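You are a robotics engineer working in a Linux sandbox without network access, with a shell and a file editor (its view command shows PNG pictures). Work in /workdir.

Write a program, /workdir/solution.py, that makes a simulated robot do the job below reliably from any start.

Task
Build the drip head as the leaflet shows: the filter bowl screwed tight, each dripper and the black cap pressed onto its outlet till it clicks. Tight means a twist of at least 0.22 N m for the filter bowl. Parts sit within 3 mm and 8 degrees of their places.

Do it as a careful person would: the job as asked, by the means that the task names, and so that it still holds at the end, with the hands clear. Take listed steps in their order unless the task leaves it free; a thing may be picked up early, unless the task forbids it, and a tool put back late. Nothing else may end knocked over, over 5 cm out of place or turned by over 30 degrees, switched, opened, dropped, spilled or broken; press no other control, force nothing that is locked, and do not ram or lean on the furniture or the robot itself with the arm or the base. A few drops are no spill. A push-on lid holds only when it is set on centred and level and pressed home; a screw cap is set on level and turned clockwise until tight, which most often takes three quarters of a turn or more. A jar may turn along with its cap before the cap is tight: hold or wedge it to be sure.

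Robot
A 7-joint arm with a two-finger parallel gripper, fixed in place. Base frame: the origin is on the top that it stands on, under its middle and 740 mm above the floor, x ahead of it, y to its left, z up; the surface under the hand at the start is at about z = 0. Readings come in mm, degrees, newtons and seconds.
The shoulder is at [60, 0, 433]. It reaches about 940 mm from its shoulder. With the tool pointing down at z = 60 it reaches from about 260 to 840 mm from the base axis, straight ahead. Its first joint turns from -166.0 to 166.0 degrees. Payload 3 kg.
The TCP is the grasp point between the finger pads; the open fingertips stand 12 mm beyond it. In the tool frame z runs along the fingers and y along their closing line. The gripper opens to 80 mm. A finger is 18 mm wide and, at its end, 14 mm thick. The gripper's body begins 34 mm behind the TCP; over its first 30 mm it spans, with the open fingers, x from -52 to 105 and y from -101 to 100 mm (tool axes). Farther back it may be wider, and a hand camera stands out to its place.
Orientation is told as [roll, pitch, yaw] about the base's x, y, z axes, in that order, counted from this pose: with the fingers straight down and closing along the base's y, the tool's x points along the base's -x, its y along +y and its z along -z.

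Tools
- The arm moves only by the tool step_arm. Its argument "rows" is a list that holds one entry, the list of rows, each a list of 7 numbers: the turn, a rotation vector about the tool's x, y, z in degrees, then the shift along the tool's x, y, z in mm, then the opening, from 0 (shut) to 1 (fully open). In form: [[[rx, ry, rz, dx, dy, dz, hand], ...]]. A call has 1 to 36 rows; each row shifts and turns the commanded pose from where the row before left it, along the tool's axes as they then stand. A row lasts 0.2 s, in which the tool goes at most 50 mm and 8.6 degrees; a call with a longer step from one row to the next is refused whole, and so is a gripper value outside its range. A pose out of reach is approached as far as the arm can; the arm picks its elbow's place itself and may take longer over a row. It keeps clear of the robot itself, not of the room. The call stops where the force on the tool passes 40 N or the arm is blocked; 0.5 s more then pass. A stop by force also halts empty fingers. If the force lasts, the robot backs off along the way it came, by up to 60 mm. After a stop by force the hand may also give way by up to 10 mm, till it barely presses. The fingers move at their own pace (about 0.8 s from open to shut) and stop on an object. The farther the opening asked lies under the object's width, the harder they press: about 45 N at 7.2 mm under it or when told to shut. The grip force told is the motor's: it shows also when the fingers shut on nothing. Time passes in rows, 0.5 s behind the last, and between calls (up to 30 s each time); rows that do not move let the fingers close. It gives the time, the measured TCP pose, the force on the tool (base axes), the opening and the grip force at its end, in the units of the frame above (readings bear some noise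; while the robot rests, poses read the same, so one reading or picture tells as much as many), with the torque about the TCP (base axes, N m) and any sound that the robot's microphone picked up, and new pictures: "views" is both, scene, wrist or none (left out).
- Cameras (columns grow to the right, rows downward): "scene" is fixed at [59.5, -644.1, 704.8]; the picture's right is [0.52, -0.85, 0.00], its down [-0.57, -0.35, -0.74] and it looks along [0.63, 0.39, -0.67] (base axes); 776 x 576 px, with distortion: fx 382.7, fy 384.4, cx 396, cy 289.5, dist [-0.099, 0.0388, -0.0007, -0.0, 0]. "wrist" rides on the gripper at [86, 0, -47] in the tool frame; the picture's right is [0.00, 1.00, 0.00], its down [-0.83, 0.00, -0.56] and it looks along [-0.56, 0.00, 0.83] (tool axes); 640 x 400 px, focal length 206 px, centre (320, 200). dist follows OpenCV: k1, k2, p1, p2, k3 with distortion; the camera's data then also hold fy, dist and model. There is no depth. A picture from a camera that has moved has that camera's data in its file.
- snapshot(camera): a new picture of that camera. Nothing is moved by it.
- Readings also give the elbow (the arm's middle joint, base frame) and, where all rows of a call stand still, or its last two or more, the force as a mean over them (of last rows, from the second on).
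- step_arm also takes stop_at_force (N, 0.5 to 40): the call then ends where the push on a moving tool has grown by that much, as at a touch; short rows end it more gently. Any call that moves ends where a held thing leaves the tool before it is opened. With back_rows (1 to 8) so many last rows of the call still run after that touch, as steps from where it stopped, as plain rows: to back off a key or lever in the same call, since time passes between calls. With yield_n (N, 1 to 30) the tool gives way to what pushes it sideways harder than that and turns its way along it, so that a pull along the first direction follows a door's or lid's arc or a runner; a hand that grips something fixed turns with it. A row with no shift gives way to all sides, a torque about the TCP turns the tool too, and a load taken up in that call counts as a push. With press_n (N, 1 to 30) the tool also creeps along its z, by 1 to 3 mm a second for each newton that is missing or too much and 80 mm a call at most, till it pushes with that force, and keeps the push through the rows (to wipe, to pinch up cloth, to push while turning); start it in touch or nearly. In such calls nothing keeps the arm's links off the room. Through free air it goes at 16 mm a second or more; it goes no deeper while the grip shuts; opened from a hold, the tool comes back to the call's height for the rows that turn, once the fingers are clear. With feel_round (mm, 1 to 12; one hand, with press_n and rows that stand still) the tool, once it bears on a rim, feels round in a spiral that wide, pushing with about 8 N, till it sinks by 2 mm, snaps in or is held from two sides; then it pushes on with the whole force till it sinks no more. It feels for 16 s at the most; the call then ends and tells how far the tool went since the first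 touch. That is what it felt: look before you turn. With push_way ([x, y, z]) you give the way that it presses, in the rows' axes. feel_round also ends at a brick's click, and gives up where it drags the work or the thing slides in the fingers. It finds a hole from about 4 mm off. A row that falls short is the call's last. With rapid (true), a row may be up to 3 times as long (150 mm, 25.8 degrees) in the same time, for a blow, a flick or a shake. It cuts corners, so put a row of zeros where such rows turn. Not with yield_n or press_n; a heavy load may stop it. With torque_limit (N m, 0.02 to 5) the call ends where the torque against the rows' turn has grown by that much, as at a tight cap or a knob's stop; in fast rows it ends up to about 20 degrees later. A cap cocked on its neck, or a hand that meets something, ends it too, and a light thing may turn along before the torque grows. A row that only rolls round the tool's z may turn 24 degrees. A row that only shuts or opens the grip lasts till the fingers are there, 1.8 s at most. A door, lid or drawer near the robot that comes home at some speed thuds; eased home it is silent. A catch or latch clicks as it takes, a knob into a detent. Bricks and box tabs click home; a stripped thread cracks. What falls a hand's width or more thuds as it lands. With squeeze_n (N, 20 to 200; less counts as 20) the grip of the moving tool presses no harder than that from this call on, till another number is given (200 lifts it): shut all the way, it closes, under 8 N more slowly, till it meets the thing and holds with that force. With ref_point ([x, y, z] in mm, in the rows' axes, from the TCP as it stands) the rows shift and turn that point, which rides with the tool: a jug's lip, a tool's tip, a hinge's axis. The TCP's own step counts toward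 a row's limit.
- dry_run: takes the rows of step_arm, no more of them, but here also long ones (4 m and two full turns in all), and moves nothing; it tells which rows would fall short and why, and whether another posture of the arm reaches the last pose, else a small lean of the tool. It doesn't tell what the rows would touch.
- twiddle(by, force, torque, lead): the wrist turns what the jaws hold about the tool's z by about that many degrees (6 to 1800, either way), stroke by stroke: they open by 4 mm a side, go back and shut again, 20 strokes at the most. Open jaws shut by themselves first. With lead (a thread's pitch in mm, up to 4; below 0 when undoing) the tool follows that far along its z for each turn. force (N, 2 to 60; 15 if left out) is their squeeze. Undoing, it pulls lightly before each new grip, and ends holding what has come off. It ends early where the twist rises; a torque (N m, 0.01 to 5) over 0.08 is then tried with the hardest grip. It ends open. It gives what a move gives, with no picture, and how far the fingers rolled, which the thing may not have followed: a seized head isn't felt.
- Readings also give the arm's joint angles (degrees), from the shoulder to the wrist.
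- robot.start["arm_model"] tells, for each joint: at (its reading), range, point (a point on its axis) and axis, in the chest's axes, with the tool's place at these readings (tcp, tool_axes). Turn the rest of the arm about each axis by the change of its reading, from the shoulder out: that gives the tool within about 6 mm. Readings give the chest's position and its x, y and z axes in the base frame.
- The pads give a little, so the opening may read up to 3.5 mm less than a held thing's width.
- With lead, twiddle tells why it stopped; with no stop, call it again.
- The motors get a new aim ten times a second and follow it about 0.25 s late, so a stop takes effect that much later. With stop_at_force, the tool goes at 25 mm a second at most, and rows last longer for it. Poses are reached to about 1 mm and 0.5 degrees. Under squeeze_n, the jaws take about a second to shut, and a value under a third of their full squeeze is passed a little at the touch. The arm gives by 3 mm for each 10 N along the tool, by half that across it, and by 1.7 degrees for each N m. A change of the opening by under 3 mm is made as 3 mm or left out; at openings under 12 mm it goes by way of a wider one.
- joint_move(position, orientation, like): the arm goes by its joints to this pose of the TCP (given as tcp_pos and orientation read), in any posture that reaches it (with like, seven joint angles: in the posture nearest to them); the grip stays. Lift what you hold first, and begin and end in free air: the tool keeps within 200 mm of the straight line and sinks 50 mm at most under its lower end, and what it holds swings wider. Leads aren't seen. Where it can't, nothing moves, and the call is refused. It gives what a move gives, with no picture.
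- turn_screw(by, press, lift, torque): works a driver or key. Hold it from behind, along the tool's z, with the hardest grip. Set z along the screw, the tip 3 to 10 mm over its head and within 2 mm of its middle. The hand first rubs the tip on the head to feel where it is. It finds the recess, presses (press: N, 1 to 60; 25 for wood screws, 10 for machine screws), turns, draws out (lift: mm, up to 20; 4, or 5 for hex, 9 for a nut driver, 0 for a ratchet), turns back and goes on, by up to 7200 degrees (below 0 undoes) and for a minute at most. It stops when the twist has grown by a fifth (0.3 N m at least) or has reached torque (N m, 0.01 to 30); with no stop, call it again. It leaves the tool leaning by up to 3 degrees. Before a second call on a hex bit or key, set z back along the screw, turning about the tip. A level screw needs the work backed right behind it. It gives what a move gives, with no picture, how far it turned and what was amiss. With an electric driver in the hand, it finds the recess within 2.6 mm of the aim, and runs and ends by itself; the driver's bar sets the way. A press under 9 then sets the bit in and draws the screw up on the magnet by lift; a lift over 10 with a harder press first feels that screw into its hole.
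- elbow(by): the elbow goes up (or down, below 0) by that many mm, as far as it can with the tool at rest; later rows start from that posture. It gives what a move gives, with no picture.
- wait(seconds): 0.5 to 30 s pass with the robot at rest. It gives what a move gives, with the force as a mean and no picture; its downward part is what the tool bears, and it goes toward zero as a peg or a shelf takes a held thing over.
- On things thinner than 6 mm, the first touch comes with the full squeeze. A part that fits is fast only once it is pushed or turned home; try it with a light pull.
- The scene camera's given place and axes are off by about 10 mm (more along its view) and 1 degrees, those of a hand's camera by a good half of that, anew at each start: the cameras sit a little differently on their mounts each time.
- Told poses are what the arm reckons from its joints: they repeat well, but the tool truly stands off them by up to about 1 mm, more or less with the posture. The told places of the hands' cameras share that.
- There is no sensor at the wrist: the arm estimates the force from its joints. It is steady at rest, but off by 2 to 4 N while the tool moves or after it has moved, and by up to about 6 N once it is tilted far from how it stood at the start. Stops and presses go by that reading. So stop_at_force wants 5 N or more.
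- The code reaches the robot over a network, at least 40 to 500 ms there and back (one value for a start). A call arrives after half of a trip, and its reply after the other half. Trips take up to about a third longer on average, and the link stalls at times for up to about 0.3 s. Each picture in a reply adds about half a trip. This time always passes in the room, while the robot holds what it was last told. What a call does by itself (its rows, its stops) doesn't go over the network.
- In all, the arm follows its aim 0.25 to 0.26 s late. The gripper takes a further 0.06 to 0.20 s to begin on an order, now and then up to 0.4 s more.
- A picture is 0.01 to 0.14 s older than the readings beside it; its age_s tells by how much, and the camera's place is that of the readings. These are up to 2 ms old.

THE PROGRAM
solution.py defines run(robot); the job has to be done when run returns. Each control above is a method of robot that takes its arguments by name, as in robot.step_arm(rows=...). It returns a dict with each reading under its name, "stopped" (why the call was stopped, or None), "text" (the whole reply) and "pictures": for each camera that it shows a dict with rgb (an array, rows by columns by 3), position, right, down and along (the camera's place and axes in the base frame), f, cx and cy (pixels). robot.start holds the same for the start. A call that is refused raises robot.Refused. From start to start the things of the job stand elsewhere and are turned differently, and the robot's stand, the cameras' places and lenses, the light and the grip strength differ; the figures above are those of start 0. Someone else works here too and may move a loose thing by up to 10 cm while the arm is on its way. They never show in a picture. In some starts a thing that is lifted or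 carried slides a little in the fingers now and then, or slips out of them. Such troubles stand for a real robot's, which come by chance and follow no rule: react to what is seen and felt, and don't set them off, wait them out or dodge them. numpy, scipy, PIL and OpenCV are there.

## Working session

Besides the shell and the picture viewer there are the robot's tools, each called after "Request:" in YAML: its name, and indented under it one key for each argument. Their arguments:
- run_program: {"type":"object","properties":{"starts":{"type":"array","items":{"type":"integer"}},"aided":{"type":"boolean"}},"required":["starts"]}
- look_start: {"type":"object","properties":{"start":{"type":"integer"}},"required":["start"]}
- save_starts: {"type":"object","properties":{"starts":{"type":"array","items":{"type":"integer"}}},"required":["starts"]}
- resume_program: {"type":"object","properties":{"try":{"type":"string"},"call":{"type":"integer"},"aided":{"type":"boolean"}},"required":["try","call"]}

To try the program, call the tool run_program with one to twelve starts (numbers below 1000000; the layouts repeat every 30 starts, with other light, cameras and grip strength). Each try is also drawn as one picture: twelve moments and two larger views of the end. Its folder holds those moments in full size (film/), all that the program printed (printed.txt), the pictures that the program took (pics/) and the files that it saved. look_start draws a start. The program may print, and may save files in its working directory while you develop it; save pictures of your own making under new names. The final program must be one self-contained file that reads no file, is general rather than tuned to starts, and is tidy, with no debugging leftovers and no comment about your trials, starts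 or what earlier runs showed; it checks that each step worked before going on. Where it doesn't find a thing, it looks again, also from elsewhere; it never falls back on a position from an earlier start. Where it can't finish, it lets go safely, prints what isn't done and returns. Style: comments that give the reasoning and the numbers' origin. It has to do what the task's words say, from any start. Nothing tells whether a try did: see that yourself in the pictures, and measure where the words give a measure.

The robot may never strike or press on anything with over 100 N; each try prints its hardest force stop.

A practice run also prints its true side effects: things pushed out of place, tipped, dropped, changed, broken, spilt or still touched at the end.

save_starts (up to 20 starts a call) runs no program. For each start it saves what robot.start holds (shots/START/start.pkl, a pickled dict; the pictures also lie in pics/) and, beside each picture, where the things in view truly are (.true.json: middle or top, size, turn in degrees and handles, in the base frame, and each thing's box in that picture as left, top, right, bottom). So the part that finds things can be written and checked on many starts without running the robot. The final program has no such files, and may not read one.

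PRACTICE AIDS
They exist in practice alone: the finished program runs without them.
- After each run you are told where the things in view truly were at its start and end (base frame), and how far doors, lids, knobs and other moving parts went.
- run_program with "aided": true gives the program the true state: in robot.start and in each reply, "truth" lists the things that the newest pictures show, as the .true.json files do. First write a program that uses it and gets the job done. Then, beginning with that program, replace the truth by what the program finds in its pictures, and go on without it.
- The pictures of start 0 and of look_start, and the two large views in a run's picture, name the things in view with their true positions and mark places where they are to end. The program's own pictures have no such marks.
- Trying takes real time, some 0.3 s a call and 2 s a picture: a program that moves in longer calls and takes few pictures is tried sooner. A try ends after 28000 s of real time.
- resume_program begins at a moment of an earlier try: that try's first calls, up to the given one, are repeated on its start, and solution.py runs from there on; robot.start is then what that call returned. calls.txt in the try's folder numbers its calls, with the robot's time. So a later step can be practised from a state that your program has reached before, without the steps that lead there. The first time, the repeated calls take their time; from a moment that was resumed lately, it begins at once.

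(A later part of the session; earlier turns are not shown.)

```bash
cd /workdir && cat src/c_parts.py
```

```text
def resting(kind, place, axis, floor=0.0):
    """The part with its middle over `place` and its lowest point on `floor`."""
    part = Part(kind, np.zeros(3), np.asarray(axis, float))
    lowest = min(h * axis[2] - radius * np.hypot(*axis[:2]) for radius, *ends in part.shape for h in ends)
    part.foot = np.array([*(place[:2] - part.middle[:2]), floor - lowest])
    return part


def lying_axis(kind, angle):
    """The bowl lies on its collar and on its closed end, which is 3 degrees lower."""
    return unit(heading(angle) - UP * (0.052 if kind == "bowl" else 0.0))


def stances(kind, place, step):
    """The ways in which a part can rest at a place."""
    if kind == "gasket":
        return [resting(kind, place, UP, REST_TOP), resting(kind, place, UP)]
    turns = np.arange(0.0, 180.0 if len(SHAPES[kind]) == 1 else 360.0, step)
    axes = [UP, -UP] if kind == "bowl" else [UP]
    return [resting(kind, place, axis) for axis in axes + [lying_axis(kind, angle) for angle in turns]]


def silhouette(view, part, border):
    """The part's mask in a patch of the picture, a rim round it, and the patch's top left pixel."""
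    outlines = [view.project(points) for points in part.rims()]
    corner = np.floor(np.vstack(outlines).min(axis=0)).astype(int) - border
    size = np.minimum(np.ceil(np.vstack(outlines).max(axis=0)).astype(int) + border - corner, 500)
    fine = np.zeros(size[::-1] * 3, np.uint8)

    def fill(outline, value):
        cv2.fillConvexPoly(fine, cv2.convexHull(np.int32((outline - corner) * 3 + 1.5)), value)

    for outline in outlines:
        fill(outline, 255)
    if part.kind == "gasket":
        fill(view.project(part.middle + circle(part.axis, 24) * (GASKET_BORE - 0.5)), 0)
    mask = cv2.resize(fine, tuple(size), interpolation=cv2.INTER_AREA).astype(np.float32) / 255
    disc = cv2.getStructuringElement(cv2.MORPH_ELLIPSE, (2 * border - 1,) * 2)
    return mask, cv2.dilate(mask, disc) - mask, corner


def patch(image, corner, size, outside=0.0):
    return cv2.warpAffine(image, np.float32([[1, 0, -corner[0]], [0, 1, -corner[1]]]), tuple(size[::-1]),
                          flags=cv2.INTER_NEAREST, borderValue=outside)


def pixels_per_mm(view, point):
    return view.focal / max((point - view.place) @ view.axes[:, 2], 30.0)


def agreement(view, part, like, known):
    """Overlap over union of the silhouette and the likeness where that is `known`, and the share known."""
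    mask, rim, corner = silhouette(view, part, int(3 + 5 * pixels_per_mm(view, part.middle)))
    like, known = patch(like, corner, mask.shape), patch(known, corner, mask.shape)
    overlap = (np.minimum(mask, like) * known).sum()
    union = (np.maximum(mask, like * (mask + rim)) * known).sum()
    return overlap / (union + 1e-6), (mask * known).sum() / (mask.sum() + 1e-6)


def outline_error(view, part, cover, known):
    """How far the outline seen lies off the part's, in mm. Unlike the overlap, this weighs a dripper's thin
    nozzle heavily. Blur shifts the whole outline by up to a pixel, which does not count."""
    scale = pixels_per_mm(view, part.middle)
    mask, rim, corner = silhouette(view, part, int(2 + 10 * scale))
    cover, counted = patch(cover, corner, mask.shape), patch(known, corner, mask.shape) * (mask + rim)
    mask, cover, counted = (cv2.resize(image, None, fx=3, fy=3) for image in (mask, cover, counted))
    outside, inside = (cv2.distanceTransform(np.uint8(side), cv2.DIST_L2, 3) / 3 for side in (mask < 0.5, mask >= 0.5))
    off = outside - np.minimum(inside, 1 + 2 * scale) - np.array([-1.0, -0.5, 0.0, 0.5])[:, None, None]
    error = ((cover - (off < 0)) * off * counted).sum(axis=(1, 2)).min() / 9 / scale ** 3
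    return np.sqrt(error / (part.grip_length + 2 * part.shape[0][0]))


def coverage(view, part):
    """How much of each pixel a coloured part covers, judged against its own tint as this view shows it."""
    tint = contrast(view, part) / (view.light + 6)
    mask, _, corner = silhouette(view, part, 2)
    weight = mask * patch(view.likeness(part.kind), corner, mask.shape) + 1e-6
    own = max(np.average(patch(tint, corner, mask.shape), weights=weight), 0.01)
    others = np.max([view.likeness(kind) for kind in COLOURS if kind != part.kind], axis=0)
    return ramp(tint / own, 0.45, 0.3) * (1 - cv2.dilate(cv2.erode(others, None), None, iterations=2))


def slide(view, part, evidence, radius):
    """Slides the part over the bench, up to `radius`, to where its silhouette gathers most evidence."""
    scale = pixels_per_mm(view, part.middle)
    mask, _, corner = silhouette(view, part, 2)
    reach = int(radius * scale) + 2
    gain = cv2.matchTemplate(patch(evidence, corner - reach, np.add(mask.shape, 2 * reach)), mask, cv2.TM_CCORR)
    near_best = gain >= gain.max() - 0.02 * abs(gain.max())
    row, column = np.unravel_index(np.argmax(gain), gain.shape)
    labels = ndimage.label(near_best)[0]
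    shift = np.array(ndimage.center_of_mass(labels == labels[row, column]))[::-1] - reach
    place = view.at_height(view.project(part.middle) + shift, part.middle[2])
    return part if place is None else Part(part.kind, part.foot + place - part.middle, part.axis)


def contrast(view, part):
    """A map that is linear in the colours, high on the part and zero on wood in any shade."""
    if part.kind == "black":
        return -view.light - view.warmth
    if part.kind == "screen":
        return -view.warmth
    mask, _, corner = silhouette(view, part, 2)
    weight = mask * patch(view.likeness(part.kind), corner, mask.shape)
    colour = (patch(view.rgb, corner, mask.shape) * weight[..., None]).sum(axis=(0, 1))
    wood = unit(np.array(WOOD))
    return view.rgb @ np.float32(unit(colour - wood * (colour @ wood)))


def part_edges(view, part):
    """The part's edges as the camera sees them, each with the map that shows it."""
    image = contrast(view, part)
    outlines = [cylinder_outline(part.foot, part.axis, cylinder, view.place, 36 if cylinder[0] > 5 else 12)
                for cylinder in part.shape]
    hulls = [cv2.convexHull(np.float32(view.project(points))) for points in part.rims()]
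    for index, edges in enumerate(outlines):
        outer = [all(cv2.pointPolygonTest(hull, tuple(pixel), True) < -1 for hull in hulls[:index] + hulls[index + 1:])
                 for pixel in view.project(edges[:, :3])]
        yield edges[outer], image
    if part.kind == "gasket":       # of its bore the near side shows the upper rim, the far side the lower
        rims = [edge_ring(part.foot + part.axis * h, part.axis, GASKET_BORE, 36) * np.repeat([1, 1, -1], 3)
                for h in (0.0, part.grip_length)]
        facing = ((view.place - rims[0][:, :3]) * rims[0][:, 6:]).sum(axis=1) > 0
        yield np.where(facing[:, None], *rims), image
    if part.kind == "screen" and part.upright:
        yield edge_ring(part.foot + part.axis * part.grip_length, part.axis, SCREEN_BORE, 36), -view.light


def refine(view, part, moved, spread, hidden, reaches=(3, 2, 1.5)):
    """Fits the part's edges; `moved(part, values)` displaces it, by about `spread` at most.
    Returns the part and the share of its edge points that agree."""
    values = np.zeros(len(spread))
    for reach in reaches:
        now = moved(part, values)
        matches = [(edges, *find_edges(view, image, edges, reach, 6, hidden)) for edges, image in part_edges(view, now)]
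        points, found, normals, pixels = (np.concatenate(column) for column in zip(*matches))

        def misfit(trial):
            then = moved(part, trial)
            turn = Rotation.from_rotvec(np.cross(now.axis, then.axis))
            placed = turn.apply(points[:, :3] - now.foot) + then.foot
            return ((view.project(placed) - pixels) * normals).sum(axis=1)[found]

        values, errors = settle(values, misfit, 0 * values, spread, 0.4 * reach)
    return moved(part, values), (abs(errors) < 1.2).sum() / len(found)


def shifted_on_bench(part, values):
    axis = Rotation.from_rotvec(UP * values[2], degrees=True).apply(part.axis)
    return Part(part.kind, part.middle + [*values[:2], 0] - axis * part.grip_length / 2, axis)


def fit_part(view, kind, place, backdrop, hidden):
    """The best stance of a part near `place`, or None. Pixels of the `backdrop`, the known things that may
    be before or behind the part, count only if they have the part's own colour."""
    like = view.likeness(kind)
    known = np.float32(~hidden & (~backdrop | (like > 0.5) & (kind in COLOURS)))
    evidence = (2 * like - 1) * known
    trials = [slide(view, part, evidence, 8 + part.grip_length / 3) for part in stances(kind, place, 15.0)]
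    cover = coverage(view, trials[0]) if len(SHAPES[kind]) > 1 else None

    def fault(part):
        miss = 1 - agreement(view, part, like, known)[0]
        if cover is None:
            return miss + 0.1 * (not part.upright)      # these lie only after a mishap
        return miss + outline_error(view, part, cover, known) / 4

    trials = [refine(view, slide(view, part, evidence, 3), shifted_on_bench, [3, 3, 10], known < 0.5)[0]
              for part in sorted(trials, key=fault)[:3]]
    best = min(trials, key=fault)
    best.match, share = agreement(view, best, like, known)
    best.clarity = trust_in(view, best)
    return best if share > 0.55 else None


def seeds(view, kind, hidden):
    """Places on the bench where a patch of the kind's colour and of about its size is seen."""
    sample = stances(kind, np.zeros(3), 360.0)[0]
    _, _, stats, centres = cv2.connectedComponentsWithStats(np.uint8((view.likeness(kind) > 0.5) & ~hidden))
    area = 700.0 if kind == "gasket" else 2 * sample.shape[0][0] * sample.grip_length
    for (*_, pixels), centre in zip(stats[1:], centres[1:]):
        place = view.at_height(centre, sample.middle[2]) if pixels > 15 else None
        if place is not None and 0.2 < pixels / pixels_per_mm(view, place) ** 2 / area < 5:
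            yield place


def in_sight(view, part, hidden):
    return view.sample(np.float32(hidden), view.project(np.vstack(part.rims(8))), 1.0).mean() < 0.3


def trust_in(view, part):
    """How well a view can tell a part's stance, 0 to 1: best from close by and from steeply above."""
    sight = view.place - part.middle
    distance = np.linalg.norm(sight)
    return float(min(sight[2] / distance / 0.87, 1) ** 2 * min(220 / distance, 1))


def trust(part):
    return part.match * part.clarity
```

```bash
cd /workdir && cat src/d_world.py
```

```text
# -------------------------------------------------------------------------------- models of arm and bench

# The arm's measures and limits, from start["arm_model"]. With all joints at zero it points straight up.
SHOULDER = np.array([60.0, 0.0, 433.0])
UPPER_ARM, FOREARM = np.array([82.5, 0.0, 316.0]), np.array([-82.5, 0.0, 384.0])
WRIST_OFFSET, HAND_LENGTH = 88.0, 207.0
JOINT_LIMITS = np.array([(-164, 164), (-99, 99), (-164, 164), (27, 174), (-135, 135), (-26, 179), (-209, 119)]).T
PLENTY = 30.0           # more room than this is not told apart

# Upper arm, elbow, forearm and wrist as spheres [x, y, z, radius] in the frames that link_frames gives.
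LINKS = [np.array(link, float) for link in (
    [(-82, 0, -170, 58), (-82, 0, -115, 58), (-70, 0, -60, 56), (-35, 45, -35, 54), (0, 20, 0, 57), (0, 62, 0, 56)],
    [(0, -20, 0, 57), (0, -62, 0, 56), (-40, -45, 35, 54), (-82, 0, 70, 57), (-82, 0, 115, 57)],
    [(0, 0, -220, 57), (0, 45, -180, 48), (0, 82, -130, 33), (0, 88, -90, 33), (0, 92, -50, 35), (0, 82, 0, 52)],
    [(0, 38, 0, 53), (0, 0, 0, 52), (-45, 0, 0, 48)])]

# The hand behind its fingers, as spheres [x, y, z, radius] in the tool frame.
HAND = np.vstack([grid((-20, 20), np.linspace(-90, 90, 11), (-47,), (12,)),                 # palm
                  grid((0,), np.linspace(-70, 70, 5), (-72, -120), (33,)),                  # body
                  grid((-43,), (-15, 15), (-53, -73), (11,)),                               # the camera's clamp
                  [(88, -5, -60, 17), (88, 5, -60, 17), (65, 0, -75, 11), (45, 0, -85, 11)],  # camera and stalk
                  [(0, 0, -125, 46), (0, 0, -165, 50), (0, 0, -HAND_LENGTH, 50), (0, 0, -240, 48)]])


def finger_spheres(gap):
    finger = np.vstack([grid((-9, 0, 9), (0, 14), (FINGERTIP, 2, -8), (0,)),
                        grid((-6, 6), (8, 15), (-19,), (4,)), grid((-6, 6), (8, 20), (-31,), (4,))])
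    finger[:, 1] += gap / 2
    return np.vstack([finger, finger * [1, -1, 1, 1]])


def rotation(axis, angles):
    return Rotation.from_euler(axis, np.reshape(angles, (-1, 1)), degrees=True).as_matrix()


def link_frames(joints):
    """Origins and axes of upper arm, elbow, forearm, wrist and tool for rows of joint angles."""
    q = np.atleast_2d(joints).T
    upper = rotation("z", q[0]) @ rotation("y", q[1]) @ rotation("z", q[2])
    elbow, lower = SHOULDER + upper @ UPPER_ARM, upper @ rotation("y", q[3])
    wrist, forearm = elbow + lower @ FOREARM, lower @ rotation("z", q[4])
    hand = forearm @ rotation("y", q[5])
    tcp = wrist + hand @ [-WRIST_OFFSET, 0, HAND_LENGTH]
    return (elbow, upper), (elbow, lower), (wrist, forearm), (wrist, hand), (tcp, hand @ rotation("z", q[6]))


def slack(joints):
    """Degrees to the nearest limit of these joints, which are the arm's last."""
    low, high = JOINT_LIMITS[:, -joints.shape[-1]:]
    return np.minimum(joints - low, high - joints).min(axis=-1)


def postures(poses, swivels):
    """For each swivel (degrees of the elbow to the left of its highest place) the joint angles that reach the
    poses; NaN where none do. With the last joint fixed the others follow in closed form, so that one is scanned."""
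    axes = tool_axes(poses)
    last = np.arange(JOINT_LIMITS[0, 6] + 8, JOINT_LIMITS[1, 6] - 7, 3.0)
    back = rotation("z", last).transpose(0, 2, 1)
    # In the wrist's axes: the line from the shoulder to the wrist, and the way up.
    line = np.einsum("ni,nij->nj", poses[:, :3] - SHOULDER, axes) @ back + [WRIST_OFFSET, 0, -HAND_LENGTH]
    up, span = axes[:, 2] @ back, np.linalg.norm(line, axis=-1)
    a, b = np.linalg.norm(UPPER_ARM), np.linalg.norm(FOREARM)
    with np.errstate(invalid="ignore"):
        bend = np.arccos((span ** 2 - a ** 2 - b ** 2) / (2 * a * b)) + np.arcsin(UPPER_ARM[0] / a) - np.arcsin(FOREARM[0] / b)
        off_line = np.arccos((b ** 2 + span ** 2 - a ** 2) / (2 * b * span)) - np.arcsin(FOREARM[0] / b)
        spread = np.arccos(np.cos(off_line) * span / np.hypot(line[..., 0], line[..., 2]))
    flex = np.arctan2(-line[..., 0], line[..., 2]) + np.array([-spread, spread])
    forearm = np.stack([-np.sin(flex), 0 * flex, np.cos(flex)], axis=-1)
    roll = np.arctan2(-line[..., 1], -line[..., 0] * np.cos(flex) - line[..., 2] * np.sin(flex))
    left = np.cross(up, line)
    swivel = np.degrees(np.arctan2(-(forearm * left).sum(axis=-1), -(forearm * np.cross(line, left)).sum(axis=-1) / span))
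    outer = np.stack(np.broadcast_arrays(*np.degrees([bend + 0 * flex, -roll, flex]), last[:, None]), axis=-1)
    outer, swivel = outer.reshape(-1, len(poses), 4), swivel.reshape(-1, len(poses))
    strain = (outer[..., 1] / 5) ** 2 + 20 * np.minimum(slack(outer) - 12, 0) ** 2
    for wanted in swivels:
        costs = np.nan_to_num((swivel - wanted) ** 2 + strain, nan=np.inf)
        q = outer[costs.argmin(axis=0), np.arange(len(poses))]
        able = costs.min(axis=0) < 55 ** 2
        q[~able] = 0
        upper = axes @ (rotation("y", q[:, 0]) @ rotation("z", q[:, 1]) @ rotation("y", q[:, 2]) @ rotation("z", q[:, 3])).transpose(0, 2, 1)
        sign = np.where(upper[:, 2, :1] > 0, -1, 1)     # the upper arm leans back rather than turning right round
        inner = [bearing(sign * upper[..., 2]), sign[:, 0] * np.degrees(np.arccos(np.clip(upper[:, 2, 2], -1, 1))),
                 bearing(sign * upper[:, 2] * [-1, 1, 1])]
        yield np.where(able[:, None], np.column_stack([*inner, q]), np.nan)


def placed(spheres, origins, axes):
    """The centres of spheres that ride with each of the frames."""
    return spheres[:, :3] @ axes.transpose(0, 2, 1) + origins[:, None]


def joint_line(start, goal, stride):
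    """Postures between two others, at most `stride` mm apart, and bent so that the TCP keeps to its straight line."""
    ends, axes = link_frames([start, goal])[-1]
    lean = np.degrees(np.linalg.norm(axes[1, :, 2] - axes[0, :, 2]))
    count = int(max(np.linalg.norm(ends[1] - ends[0]) / stride, abs(goal - start).max() / 120, lean / 40)) + 2
    between, wanted = np.linspace(start, goal, count)[1:-1], np.linspace(*ends, count)[1:-1]
    for _ in range(3 if count > 2 else 0):
        tcp = link_frames((between[:, None] + np.eye(5, 7, -1)).reshape(-1, 7))[-1][0].reshape(-1, 5, 3)
        slopes = tcp[:, 1:] - tcp[:, :1]
        damped = slopes.transpose(0, 2, 1) @ slopes + 0.3 * np.eye(3)
        between[:, :4] += (slopes @ np.linalg.solve(damped, (wanted - tcp[:, 0])[..., None]))[..., 0]
    return np.vstack([between, goal])


def risen(joints, by):
    """The posture from which the arm comes straight down by `by` into this one, turning its joints the least."""
    for _ in range(4):
        tcp, axes = link_frames(joints + 0.01 * np.eye(8, 7, -1))[-1]
        slopes = np.hstack([tcp[1:] - tcp[0], Rotation.from_matrix(axes[1:] @ axes[0].T).as_rotvec(degrees=True)]) / 0.01
        joints = joints + np.linalg.pinv(slopes)[2] * by / 4
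    return joints


class Solid:
    """A box, or a cylinder along its own z, given by its middle, axes and half sizes."""

    def __init__(self, middle, axes, half, cylinder=False):
        self.middle, self.axes, self.half, self.cylinder = middle, axes, np.array(half, float), cylinder
        self.extent = abs(axes) @ self.half

    @classmethod
    def box(cls, frame, low, high):
        return cls(frame.to_base(np.add(low, high) / 2), frame.axes, np.subtract(high, low) / 2)

    @classmethod
    def rod(cls, foot, axis, radius, low, high):
        axes = np.column_stack([*circle(axis, 4)[:2], axis])
        return cls(foot + axis * (low + high) / 2, axes, (radius, radius, (high - low) / 2), True)

    def corners(self):
        if self.cylinder:
            local = np.vstack([(circle(UP, 16) + end * UP) * self.half for end in (-1, 1)])
        else:
            local = box_corners(-self.half, self.half)
        return local @ self.axes.T + self.middle

    def distance(self, points):
        local = abs((points - self.middle) @ self.axes)
        if self.cylinder:
            beyond = np.stack([np.hypot(local[..., 0], local[..., 1]), local[..., 2]], axis=-1) - self.half[1:]
        else:
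            beyond = local - self.half
        return np.linalg.norm(np.maximum(beyond, 0), axis=-1) + np.minimum(beyond.max(axis=-1), 0)


def part_solids(part):
    return [Solid.rod(part.foot, part.axis, *cylinder) for cylinder in part.shape]


def manifold_solids(frame):
    solids = [Solid.box(frame, *box) for box in (PLATE, BAR, INLET)]
    solids += [Solid.rod(frame.origin, UP, SHOULDER_R, 0, DECK), Solid.rod(frame.origin, UP, NECK_R, 0, NECK_TOP)]
    solids += [Solid.rod(frame.to_base([x, y, 0]), UP, 7.5, 0, 13) for x, y in BOLTS]
    return solids + [Solid.rod(frame.to_base([x, 0, 0]), UP, BARB_R + 1, 0, BARB_TOP) for x in OUTLETS]


def leaflet_solids(leaflet):
    """The sheet, as the face of a leaning block, and the back of its stand."""
    axes = leaflet.axes @ Rotation.from_euler("x", -SHEET_LEAN, degrees=True).as_matrix()
    middle = sheet_points(leaflet, 0, SHEET_LENGTH / 2) + axes[:, 1] * 50
    return [Solid(middle, axes, (SHEET_HALF + 2, 52, SHEET_LENGTH / 2 + 2)),
            Solid.box(leaflet, (-SHEET_HALF, 110, 0), (SHEET_HALF, STAND_DEPTH, 150))]


def nearest(solids, points, radii=0.0, most=PLENTY):
    """Distance of spheres from the nearest solid, up to `most`."""
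    flat, radii = points.reshape(-1, 3), np.broadcast_to(radii, points.shape[:-1]).ravel()
    result, reach = np.full(len(flat), most), radii + most
    x, y, z = np.ascontiguousarray(flat.T)
    for solid in solids:
        near = np.flatnonzero(abs(y - solid.middle[1]) < reach + solid.extent[1])
        near = near[(z[near] - solid.middle[2] < reach[near] + solid.extent[2])
                    & (abs(x[near] - solid.middle[0]) < reach[near] + solid.extent[0])]
        result[near] = np.minimum(result[near], solid.distance(flat[near]) - radii[near])
    return result.reshape(points.shape[:-1])


class Bench:
    """What is known to stand on the bench."""

    CELL, LEVELS = 4.0, np.arange(2.0, 64.0, 6.0)

    def __init__(self, manifold, leaflets):
        self.manifold, self.leaflets = manifold, leaflets
        self.loose, self.fitted, self.clutter, self.rails = [], [], [], []
        self.missed = []        # grasps that have failed
        self.trim = 0.0         # is taken off the boxes round clutter, which err on the large side
        x, y = np.meshgrid(np.arange(-320.0, 660.0, self.CELL), np.arange(-340.0, 130.0, self.CELL))
        self.cells, self.tally, self.outline = manifold.to_base(np.dstack([x, y, 0 * x])), 0, None

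    def fixtures(self):
        return manifold_solids(self.manifold) + [solid for part in self.fitted for solid in part_solids(part)]

    def sheets(self):
        return [solid for leaflet in self.leaflets for solid in leaflet_solids(leaflet)]

    def obstacles(self, ignore=None):
        return (self.fixtures() + self.sheets() + self.clutter + self.rails + [Solid.box(self.manifold, *SIGN_BOARD)]
                + [solid for part in self.loose if ignore is None or np.linalg.norm(part.middle - ignore.middle) > 12
                   for solid in part_solids(part)])

    def hand_room(self, tcp, axes, gap, solids, held=None):
        """The clearance of the fingers, and that of the hand with the spheres `held` (tool frame)."""
        return np.column_stack([nearest(solids, placed(spheres, tcp, axes), spheres[:, 3]).min(axis=1)
                                for spheres in (finger_spheres(gap), HAND if held is None else np.vstack([HAND, held]))])

    def arm_room(self, joints, solids):
        """The clearance of the arm, less the 6 mm by which it may miss a posture, and the slack of its joints."""
        centres = np.hstack([placed(link, *frame) for link, frame in zip(LINKS, link_frames(joints))])
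        return np.column_stack([nearest(solids, centres, np.vstack(LINKS)[:, 3] + 6).min(axis=1),
                                np.minimum(1.5 * slack(joints), PLENTY)])

    def posture(self, poses, solids):
        """Joint angles for the poses and their arm_room. The elbow stays at its highest unless that is cramped."""
        joints, room = np.full((len(poses), 7), np.nan), np.full((len(poses), 2), -100.0)
        for trial in postures(poses, (0, -25, 25, -34, -42, -50)):
            cramped = np.flatnonzero(~np.isnan(trial[:, 0]) & (room.min(axis=1) < 15))
            if len(cramped):
                new = self.arm_room(trial[cramped], solids)
                better = new.min(axis=1) > room[cramped].min(axis=1) + 2
                joints[cramped[better]], room[cramped[better]] = trial[cramped[better]], new[better]
        return joints, room

    def room(self, poses, gap, ignore=None):
        """For each pose the clearances of fingers, hand and arm, and the slack of the joints."""
        poses, solids = np.atleast_2d(poses), self.obstacles(ignore)
        room = np.zeros((len(poses), 4))
        room[:, :2] = self.hand_room(poses[:, :3], tool_axes(poses), gap, solids)
        free = room[:, 1] > 0
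        if free.any():
            room[free, 2:] = self.posture(poses[free], solids)[1]
        return room

    def inside(self, points):
        """How far points lie inside the bench's edge."""
        return np.array([cv2.pointPolygonTest(self.outline, tuple(point[:2]), True) for point in np.atleast_2d(points)])

    def backdrop(self, view):
        """Mask of the manifold, the leaflets and the room beyond the bench."""
        mask = view.paint([solid.corners() for solid in self.fixtures() + self.sheets()], 2)
        corners = np.column_stack([self.outline[:, 0], np.zeros(len(self.outline))])
        return mask | ~view.paint([np.linspace(corners, np.roll(corners, 1, axis=0), 30).reshape(-1, 3)])

    def votes(self, view, unknown, levels):
        """For points at these levels over the bench: does the view see bare wood through them, or something else?"""
        seen = view.sample(np.where(unknown, np.nan, view.likeness("wood")),
                           view.project(self.cells + UP * np.reshape(levels, (-1, 1, 1, 1))), np.nan)
        return np.array([seen > 0.5, seen <= 0.5], np.int16)

    def find_outline(self, views):
        bare, other = sum(self.votes(view, view.fingers(), 0.0) for view in views)[:, 0]
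        labels = ndimage.label(ndimage.binary_opening((bare > 2 * other) & (bare > 1), iterations=2))[0]
        self.outline = cv2.convexHull(np.float32(self.cells[labels == np.bincount(labels[labels > 0]).argmax()][:, :2]))

    def carve(self, views):
        """Puts boxes round what is on the bench and is none of the parts: a point counts as taken unless bare
        wood has been seen through it."""
        for view in views:
            parts = view.paint([rim for part in self.loose for rim in part.rims()], 3)
            self.tally = self.tally + self.votes(view, view.fingers() | self.backdrop(view) | parts, self.LEVELS)
        known = self.fixtures() + self.sheets() + [solid for part in self.loose for solid in part_solids(part)]
        self.tally[1][:, nearest(known, self.cells + UP * 6) < 12] = 0
        taken = (self.tally[1] > 2) & (self.tally[0] < 1.5)
        heights = np.logical_and.accumulate(taken).sum(axis=0) * (self.LEVELS[1] - self.LEVELS[0])
        heights *= ndimage.binary_opening(heights > 0, np.ones((2, 2)))
        self.clutter = []
        for floor, ceiling in ((0, 24), (24, 36), (36, 48), (48, 66)):
            labels, count = ndimage.label(heights > floor, np.ones((3, 3)))
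            for blob in (labels == label for label in range(1, count + 1)):
                middle, size, angle = cv2.minAreaRect(np.float32(self.cells[blob][:, :2]))
                half, top = np.array(size) / 2 + self.CELL, max(min(heights[blob].max(), ceiling) + 2 - self.trim, 8)
                self.clutter.append(Solid.box(Frame(*middle, angle), (*-half, 0), (*half, top)))

    def plausible(self, place):
        """Whether a loose part can lie there: on the bench near the manifold, and not inside something."""
        x = self.manifold.to_local(place)[0]
        return x < 540 and self.inside(place)[0] > -12 and nearest(self.fixtures() + self.sheets(), place[None])[0] > 1

    def observe(self, view):
        """Brings the list of loose parts up to date with a view."""
        hidden = view.fingers() | view.paint([rim for part in self.fitted for rim in part.rims()], 4)
        covered, found = self.backdrop(view) | hidden, []
        for kind, count in KIT.items():
            count -= sum(part.kind == kind for part in self.fitted)
            known = [part for part in self.loose if part.kind == kind]
            seen = self.search(view, kind, known, found, covered, hidden) if count else []
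            for old in known:
                same = [part for part in seen if np.linalg.norm(part.middle - old.middle) < 18]
                if same and trust(old) > trust(same[0]) + 0.1 and np.linalg.norm(same[0].middle - old.middle) < 8:
                    seen[seen.index(same[0])] = old
                elif same and len(old.shape) == 1 and same[0].axis @ old.axis < -0.5:   # its ends look alike
                    seen[seen.index(same[0])] = same[0].flipped()
                elif not same and not (in_sight(view, old, hidden) and trust_in(view, old) > 0.8 * old.clarity):
                    seen.append(old)
            # Of look-alikes only the best are kept; the others stay clutter.
            for part in sorted(seen, key=lambda part: -part.match - 0.2 * part.clarity)[:count]:
                found.append(part)
                covered = covered | view.paint(part.rims(), 1)
        self.loose = found
        for part in found:
            if part.kind == "gasket" and part.foot[2] > 5 and trust(part) > 0.6:
                self.rails = [Solid.box(Frame(*part.foot[:2], self.manifold.yaw), *rail) for rail in RAILS]

    def search(self, view, kind, known, others, covered, hidden):
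        seen = []
        places = [part.middle for part in known if in_sight(view, part, hidden)]
        for place in places + list(seeds(view, kind, hidden if kind in COLOURS else covered)):
            if (self.plausible(place) and np.linalg.norm(place - view.place) < 540
                    and all(np.linalg.norm(place - part.middle) > 12 for part in seen + others)):
                part = fit_part(view, kind, place, covered, hidden)
                if (part is not None and part.match > 0.55 and self.plausible(part.middle)
                        and all(np.linalg.norm(part.middle - other.middle) > 14 for other in seen + others)):
                    seen.append(part)
        return seen
```

```bash
cd /workdir && cat src/e_plan.py
```

```text
# ---------------------------------------------------------------------------------------------- planning

def width(kind):
    """The opening at which the jaws hold a part. The soft gasket is held from inside, on the backs of the
    fingers: that keeps it round and centres it on the tool."""
    return 13.0 if kind == "gasket" else 2 * SHAPES[kind][1 if kind == "bowl" else 0][0]


def loose_opening(kind, margin=10.0):
    return max(width(kind) - margin, 0.0) if kind == "gasket" else width(kind) + margin


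def lowest_tcp(tilt):
    """The height at which a tilted hand, by its fingertips, camera or clamp, comes to 1.5 mm off the bench."""
    t = np.radians(tilt)
    corners = np.array([(-9, FINGERTIP), (9, FINGERTIP), (-52, -45), (95, -48), (105, -62)])
    return 1.5 + np.max([z * np.cos(t) - x * np.sin(t) for x, z in corners], axis=0)


def all_yaws(step=15.0):
    return np.arange(-180.0, 180.0, step)


def poses_at(point, yaws, tilts):
    turns = grid(yaws, tilts)
    return np.hstack([np.tile(point, (len(turns), 1)), turns])


def in_tool(part, pose):
    """The part in the frame of the tool that grips it there."""
    axes = tool_axes(pose)
    return Part(part.kind, (part.foot - pose[:3]) @ axes, part.axis @ axes)


def in_base(held, pose):
    axes = tool_axes(pose)
    return Part(held.kind, axes @ held.foot + pose[:3], axes @ held.axis)


def part_spheres(part):
    points = np.vstack(part.rims(10) + [part.middle + circle(part.axis, 10) * part.shape[0][0]])
    return np.column_stack([points, np.zeros(len(points))])


def effort(start, goals):
    """A rough measure of the way between poses, in mm."""
    change = abs(pose_change(start, goals))
    return np.linalg.norm(change[..., :3], axis=-1) + 2 * change[..., 3] + 2 * change[..., 4]


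def penalty(room):
    """Costs rise steeply as the room shrinks; under 1.5 mm, the error of the model, a pose is ruled out."""
    return np.where(room > 1.5, (200 / np.clip(room, 1.5, 20) - 10) * [0.4, 1, 1, 0.6], np.inf).sum(axis=-1)


def cheapest(costs, extra, batch=150, most=3000):
    """The index and the total of the cheapest candidate. `extra(indices)` gives the costs that take long
    to compute; they are asked for only while they can matter."""
    order = np.argsort(costs)[:most]
    best, least = None, np.inf
    for indices in (order[start:start + batch] for start in range(0, len(order), batch)):
        if costs[indices[0]] >= least - 1:
            break
        totals = costs[indices] + extra(indices)
        if totals.min() < least:
            best, least = indices[totals.argmin()], totals.min()
    return best, least


def find_route(bench, joints, goal, rise, gap, held=None):
    """Postures from the present one to a pose `rise` over `goal`, with the elbow placed for the way down: direct,
    or straight up, across and straight down. The hand turns either on the way or at one place of it. A held part
    goes low and in short strides, which are slow: if it slips, it does not fly far."""
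    solids, start = bench.obstacles(), pose_of(*(row[0] for row in link_frames(joints)[-1]))
    last = bench.posture(goal[None], solids)[0][0]
    if np.isnan(last).any():
        raise Trouble("a place is out of reach")
    goal, last = raised(goal, rise), risen(last, rise)
    x = bench.manifold.to_local((start[:3] + goal[:3]) / 2)[0]
    open_bench = bench.manifold.to_base([np.clip(x, -50, 300), -90, 0])
    ways = [[start, goal], [goal], [start]]
    for place, keep in itertools.product((start[:3], goal[:3], open_bench), (1, 0)):
        ways.append([start, *(np.array([*place, end[3], end[4] * keep]) for end in (start, goal)), goal])
    routes = [np.array([start, goal])]
    for way, lift in itertools.product(ways, (0, 20, 45, 80, 130, 200, 300)):
        route = np.array([start, *([*pose[:2], max(start[2], goal[2]) + lift, *pose[3:]] for pose in way), goal])
        routes.append(route[np.append(effort(route[:-1], route[1:]) > 3, True) | (np.arange(len(route)) == 0)])
    routes.sort(key=lambda route: (effort(route[:-1], route[1:]) + 30).sum() + 4 * (held is not None) * route[:, 2].max())
    solids = solids + [Solid.box(bench.manifold, (-500, -500, -50), (900, 500, -8))]    # the bench, nearly

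    def room(path):
        return np.hstack([bench.hand_room(*link_frames(path)[-1], gap, solids, held), bench.arm_room(path, solids)])

    best, most = None, -10.0
    for route in routes:
        corners = np.vstack([joints, bench.posture(route[1:], solids)[0][:-1], last])
        if np.isnan(corners).any():
            continue
        knots = np.vstack([joint_line(a, b, 350.0 if held is None else 70.0) for a, b in zip(corners, corners[1:])])
        path = np.vstack([np.linspace(a, b, int(abs(b - a).max() / 4 + abs(b - a)[:4].max() / 3) + 2)
                          for a, b in zip([joints, *knots], knots)])
        rooms = room(path)
        # Near its ends a route cannot have more room than they have.
        swept = np.linalg.norm(np.diff(placed(HAND[:22:10], *link_frames(path)[-1]), axis=0), axis=-1).max(axis=1)
        gone = np.append(0, swept.cumsum())[:, None]
        wanted = np.minimum(rooms[0] + gone / 12, rooms[-1] + (gone[-1] - gone) / 12) - 1
        spare = (rooms - np.minimum(wanted, [16, 16, 12, 6])).min()
        if spare >= 0:
            return knots
        if spare > most:
            best, most = knots, spare
    if best is None:
        raise Trouble("no clear route")
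    return best


def find_lookout(bench, start, point, gap, distance, avoid=()):
    """A pose whose camera sees `point` from steeply above, past the fingers, and not from a place to avoid."""
    leans = [UP] + [unit(UP + heading(angle) * 0.4) for angle in np.arange(0.0, 360.0, 60.0)]
    eyes = np.array([point + lean * distance * farther for lean in leans for farther in (1.0, 1.3, 1.7)])
    poses = np.vstack([poses_at(eye, all_yaws(30.0), (-15, 0, 15, 30)) for eye in eyes])
    eyes, axes = poses[:, :3].copy(), tool_axes(poses)
    poses[:, :3] -= axes @ CAMERA_PLACE
    sight = unit(point - eyes)
    right, down, _ = np.einsum("ni,nij->jn", sight, axes @ CAMERA_AXES)
    screened = nearest(bench.fixtures() + bench.sheets(), point + (eyes - point)[:, None] * np.linspace(0.1, 1, 16)[:, None])
    costs = (effort(start, poses) / 40 + np.linalg.norm(eyes - point, axis=1) / 8 + 100 * (1 + sight[:, 2])
             + 20 * np.hypot(right, down + 0.2) + 40 * (screened.min(axis=1) < 12)
             + 100 * sum(np.linalg.norm(eyes - place, axis=1) < 60 for place in avoid))
    costs[(down < -0.6) | (down > 0.1)] = np.inf
    index, _ = cheapest(costs, lambda i: 2 * penalty(bench.room(poses[i], gap) - 10))
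    if index is None:
        raise Trouble("no place to look from")
    return poses[index]


@dataclass
class Move:
    """One pick and one set-down, to "mount", "turn" or "shift" a part."""
    cost: float = np.inf
    grasp: np.ndarray = None
    gap: float = 0.0
    put: np.ndarray = None
    purpose: str = ""

    def __lt__(self, other):
        return self.cost < other.cost


def best_grasps(bench, start, part, grasps, costs, spans, count):
    """The cheapest few of the grasps, each as (cost, grasp, opening). `spans` tell how wide the part is between
    the open jaws; the more they open beyond that, the more error is forgiven."""
    costs = costs + effort(start, grasps) / 100 + 80 * sum(effort(missed, grasps) < 45 for missed in bench.missed)
    palm = placed(HAND, grasps[:, :3], tool_axes(grasps))
    able = nearest(part_solids(part), palm, HAND[:, 3]).min(axis=1) > 3
    found, spans = [], np.broadcast_to(spans, len(grasps))
    for span, (margin, extra) in itertools.product(np.unique(spans[able]), ((14, 0), (7, 12))):
        gap = 0.0 if part.kind == "gasket" else span + margin
        these = np.flatnonzero(able & (spans == span))
        if gap <= 80:
            totals = costs[these] + extra + penalty(bench.room(grasps[these], gap, part))
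            found += [(total, grasps[i], gap) for total, i in zip(totals, these) if np.isfinite(total)]
    return sorted(found, key=lambda entry: entry[0])[:count]


def grip_height(kind):
    """How far from its foot a part is gripped. The fingertips then stay off the manifold, and the palm,
    34 mm behind the TCP, off the part. The gasket stands proud of the fingertips, so that the neck can take it."""
    return {"gasket": FINGERTIP + 1.2, "screen": 46.0, "bowl": 54.0}.get(kind, 16.0)


def upright_grasps(part):
    """Grasps of a part that stands on either end."""
    height = part.middle[2] - part.grip_length / 2 + grip_height(part.kind)
    tilts = (0, 3, 6, 9) if part.kind == "gasket" else (0, 10, -10, 20, -20, 30, -30, 40)
    grasps = poses_at([*part.middle[:2], height], all_yaws(), tilts)
    grasps[:, 2] = np.maximum(height, lowest_tcp(grasps[:, 4]))
    return grasps[grasps[:, 2] < height + 3]


def plan_mount(bench, start, part, seat):
    """Takes an upright part to its seat, with the one tilt that suits both places best."""
    grasps, best = upright_grasps(part), Move()
    if part.kind == "bowl":         # it is screwed on about the fingers' axis
        grasps = grasps[grasps[:, 4] == 0]
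    elif part.kind == "gasket":     # it is let go at the top of the neck
        seat = seat + UP * (NECK_TOP + 3 - DECK)
    puts = poses_at(seat + UP * grip_height(part.kind), bench.manifold.yaw + all_yaws(), np.unique(grasps[:, 4]))
    put_costs = penalty(bench.room(puts, loose_opening(part.kind), part) + [3, 0, 0, 0])
    put_costs -= np.min(put_costs, initial=1e3)
    leaning = abs(grasps[:, 4]) * (4.0 if part.kind == "gasket" else 0.4)   # its shallow grip bears little tilt
    for cost, grasp, gap in best_grasps(bench, start, part, grasps, leaning, width(part.kind), None):
        totals = np.where(puts[:, 4] == grasp[4], cost + put_costs + effort(grasp, puts) / 50, np.inf)
        best = min(best, Move(totals.min(), grasp, gap, puts[totals.argmin()], "mount"))
    return best


def free_spots(bench, part):
    """Places to set a part down, with their costs: far from other things and from the bench's edge, in easy
    reach, and near where it is."""
    spots = bench.manifold.to_base(grid(range(-140, 420, 28), range(-225, -50, 25), (0,)))
    clear = np.full(len(spots), 100.0)
    for solid in bench.obstacles(part):
        clear = np.minimum(clear, solid.distance(spots + UP * 8) - part.shape[0][0])
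    edge = bench.inside(spots) - part.shape[0][0]
    reach = np.hypot(*(spots - SHOULDER)[:, :2].T)
    costs = (np.maximum(60 - clear, 0) / 2 + np.maximum(90 - edge, 0) / 3 + np.maximum(reach - 660, 0) / 8
             + np.linalg.norm(spots - part.middle, axis=1) / 40)
    good = np.flatnonzero((clear > 20) & (edge > 35) & (reach < 745))
    good = good[np.argsort(costs[good])[:40]]
    return spots[good], costs[good]


def set_down(held, spot, yaw, tilt):
    """The pose that sets the held part on the bench at `spot`, and the height from which it is left to fall."""
    pose = np.array([0, 0, 0, yaw, tilt], float)
    part = in_base(held, pose)
    pose[:3] = resting(part.kind, spot, part.axis).foot - part.foot
    fall = max(lowest_tcp(tilt) - pose[2], 0)
    return raised(pose, fall), fall


def plan_put(bench, part, grasp, tilts, spots, spot_costs, yaws=None):
    """The cheapest set-down among the spots for each (tilt, cost); `yaws` may name one yaw for each spot."""
    held = in_tool(part, grasp)
    puts, costs = [np.zeros((0, 5))], [np.zeros(0)]
    for tilt, cost in tilts:
        over_origin, fall = set_down(held, np.zeros(3), 0.0, tilt)
        index, yaw = np.arange(len(spots)), yaws
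        if yaws is None:
            index, yaw = np.repeat(index, len(all_yaws(20.0))), np.tile(all_yaws(20.0), len(spots))
        place = spots[index] + heading(yaw) * over_origin[0] + heading(yaw + 90) * over_origin[1] + UP * over_origin[2]
        puts.append(np.column_stack([place, yaw, np.full(len(yaw), tilt)]))
        costs.append(spot_costs[index] + cost + 3 * fall + effort(grasp, puts[-1]) / 60)
    puts, costs = np.vstack(puts), np.concatenate(costs)
    index, cost = cheapest(costs, lambda i: penalty(bench.room(puts[i], loose_opening(part.kind), part) - 2))
    return (None if index is None else puts[index]), cost


def squared(part, grasp):
    """The part once the jaws have shut on it."""
    if abs(part.axis[2]) > 0.5:
        return part
    turn = rotation("z", wrap(4 * (grasp[3] - bearing(part.axis))) / 4)[0]
    return Part(part.kind, grasp[:3] + turn @ (part.foot - grasp[:3]), turn @ part.axis)


def lying_grasps(part, along, tilts, skew=0.0):
    """Grasps of a lying part, `along` its axis from the foot, with the jaws square to it but for a skew."""
    point = part.foot + part.axis * along
    grasps = poses_at(point, bearing(part.axis) + skew + np.array([0, 180]), tilts)
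    grasps[:, 2] = np.maximum(point[2], lowest_tcp(grasps[:, 4]))
    return grasps[grasps[:, 2] < point[2] + 7]


def end_grasps(part, along, tilts):
    """Grasps with the wrist leaning over a lying part's top end, from which it can be turned upright."""
    grasps = lying_grasps(part, along, tilts)
    return grasps[heading(grasps[:, 3]) @ part.axis * grasps[:, 4] > 0]


def turned_tilts(part, grasp, goal):
    """Tilts that bring the part's axis to within 20 degrees of the elevation `goal`, with their costs; a part
    that leans less than that settles by itself. A tall one tips over sooner."""
    tilts = np.arange(-54.0, 53.0, 2.0)
    axis = tool_axes(poses_at(np.zeros(3), [0.0], tilts)) @ in_tool(part, grasp).axis
    lean = abs(np.degrees(np.arcsin(np.clip(axis[:, 2], -1, 1))) - goal) * part.grip_length / width(part.kind)
    costs = lean * 0.7 + np.maximum(tilts - 46, 0) + 3 * np.maximum(lowest_tcp(tilts) - grip_height(part.kind), 0)
    return [(tilts[i], lean[i] * 0.7) for i in np.argsort(costs)[:5:2] if lean[i] < 20]


def plan_turn(bench, start, part, grasps, goal):
    """Picks a part and sets it down with its axis at the elevation `goal`."""
    (spots, spot_costs), best = free_spots(bench, part), Move()
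    for cost, grasp, gap in best_grasps(bench, start, part, grasps, 0, width(part.kind), 6):
        if cost < best.cost:
            put, more = plan_put(bench, part, grasp, turned_tilts(part, grasp, goal), spots, spot_costs)
            best = min(best, Move(cost + more, grasp, gap, put, "turn"))
    return best


def loose_grasps(part):
    """Grasps that need only serve to move a part, with their costs and spans. They may be shallow, off its
    middle, or askew: the jaws then turn it square as they shut, or take a short part by its ends."""
    if abs(part.axis[2]) > 0.5:
        groups = [(upright_grasps(part), 0.0, width(part.kind))]
    else:
        tilts, groups = (0, 10, -10, 20, -20, 30, -30, 38, -38, 45), []
        short, middle = part.grip_length < 30, part.grip_length / 2 + 2
        for along, skew in itertools.product((middle, part.grip_length * 0.2, part.grip_length * 0.8), range(-45, 120, 15)):
            off = abs(wrap(2 * skew)) / 2
            if off <= (15 if along != middle else 90 if short else 30):
                across = 2 * max(radius for radius, low, high in part.shape if low - 9 < along < high + 9)
                span = across / np.cos(np.radians(min(off, 30))) + 18 * np.tan(np.radians(min(off, 30)))
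                cost = np.interp(off, (0, 15, 30, 45, 60, 90), (0, 8, 25, 70, 70, 45)) + 15 * (along != middle)
                groups.append((lying_grasps(part, along, tilts, skew), cost, round(span)))
    rises = (0,) if part.kind == "gasket" else (0, 3, 6)
    rows = [(*raised(grasp, rise), cost + 4 * rise + 0.2 * abs(grasp[4]), span)
            for grasps, cost, span in groups for grasp in grasps for rise in rises]
    if part.shape is DRIPPER and not part.upright:      # at the end of the reach, the pads' corners take its nozzle
        rows += [(*grasp, 120.0, width(part.kind)) for grasp in end_grasps(part, part.grip_length + 15.5, (30, 38, -30))]
    return np.array(rows)[:, :5], *np.array(rows)[:, 5:].T


def plan_shift(bench, start, part):
    """Carries a part that is cramped, far away or badly turned to where the next move will be easy."""
    (spots, spot_costs), headings, best = free_spots(bench, part), None, Move()
    for cost, grasp, gap in best_grasps(bench, start, part, *loose_grasps(part), 5):
        if headings is None and abs(part.axis[2]) < 0.5:
            spots, spot_costs, headings = raising_places(bench, part, spots, spot_costs)
        if cost < best.cost:
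            gripped = squared(part, grasp)
            yaws = None if headings is None else wrap(headings + grasp[3] - bearing(gripped.axis))
            put, more = plan_put(bench, gripped, grasp, [(grasp[4], 0.0)], spots, spot_costs, yaws)
            best = min(best, Move(cost + more, grasp, gap, put, "shift"))
    return best


def raising_places(bench, part, spots, spot_costs):
    """Spots and headings at which a lying part can be taken to raise it, even if it ends 10 degrees off."""
    headings = np.arange(0.0, 360.0, 10.0)
    places, costs = [], []
    for spot, spot_cost in zip(spots, spot_costs):
        grasps = poses_at(spot + UP * max(part.middle[2], lowest_tcp(45.0)), headings, (45,))
        grasps[:, :3] += heading(headings) * (grip_height(part.kind) - part.grip_length / 2)
        room = bench.room(grasps, width(part.kind) + 14, part)
        cost = penalty(np.min([room, np.roll(room, 1, axis=0), np.roll(room, -1, axis=0)], axis=0) - 3) + spot_cost
        places += [(*spot, angle) for angle in headings[np.isfinite(cost)]]
        costs += list(cost[np.isfinite(cost)])
    places = np.reshape(places, (-1, 4))
    return places[:, :3], np.array(costs), places[:, 3]


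def plan_move(bench, start, part, seat, shifts=0):
    """The next move for a part. A detour counts as 35, and more with each one already made."""
    if part.upright:
        move = plan_mount(bench, start, part, seat)
    elif part.axis[2] < -0.5:
        move = plan_turn(bench, start, part, upright_grasps(part), 0.0)
    else:
        move = plan_turn(bench, start, part, end_grasps(part, grip_height(part.kind) + 0.5, (35, 40, 45, 50, -34, -40)), 90.0)
    detour = 35.0 * (1 + 2 * shifts)
    if move.cost > detour + 15:
        shift = plan_shift(bench, start, part)
        shift.cost += detour
        move = min(move, shift)
    return move


def stroke_range(bench, seat):
    """The yaw from which the hand can screw the bowl, and how far: a third of a turn if there is room."""
    point = bench.manifold.to_base(seat) + UP * grip_height("bowl")
    poses = poses_at(point, bearing(point - SHOULDER) - np.arange(-180.0, 100.0, 10.0), (0,))
    costs = penalty(np.maximum(bench.room(poses, 60.0), [PLENTY, 0, 0, 0])) + abs(poses[:, 3] - poses[:, 3].mean()) / 50
    spans = [(costs[i:i + count + 1].max() + 60 / count, poses[i, 3], 10.0 * count)
             for count in (12, 9, 6, 4) for i in range(len(poses) - count)]
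    return min(spans)[1:]
```

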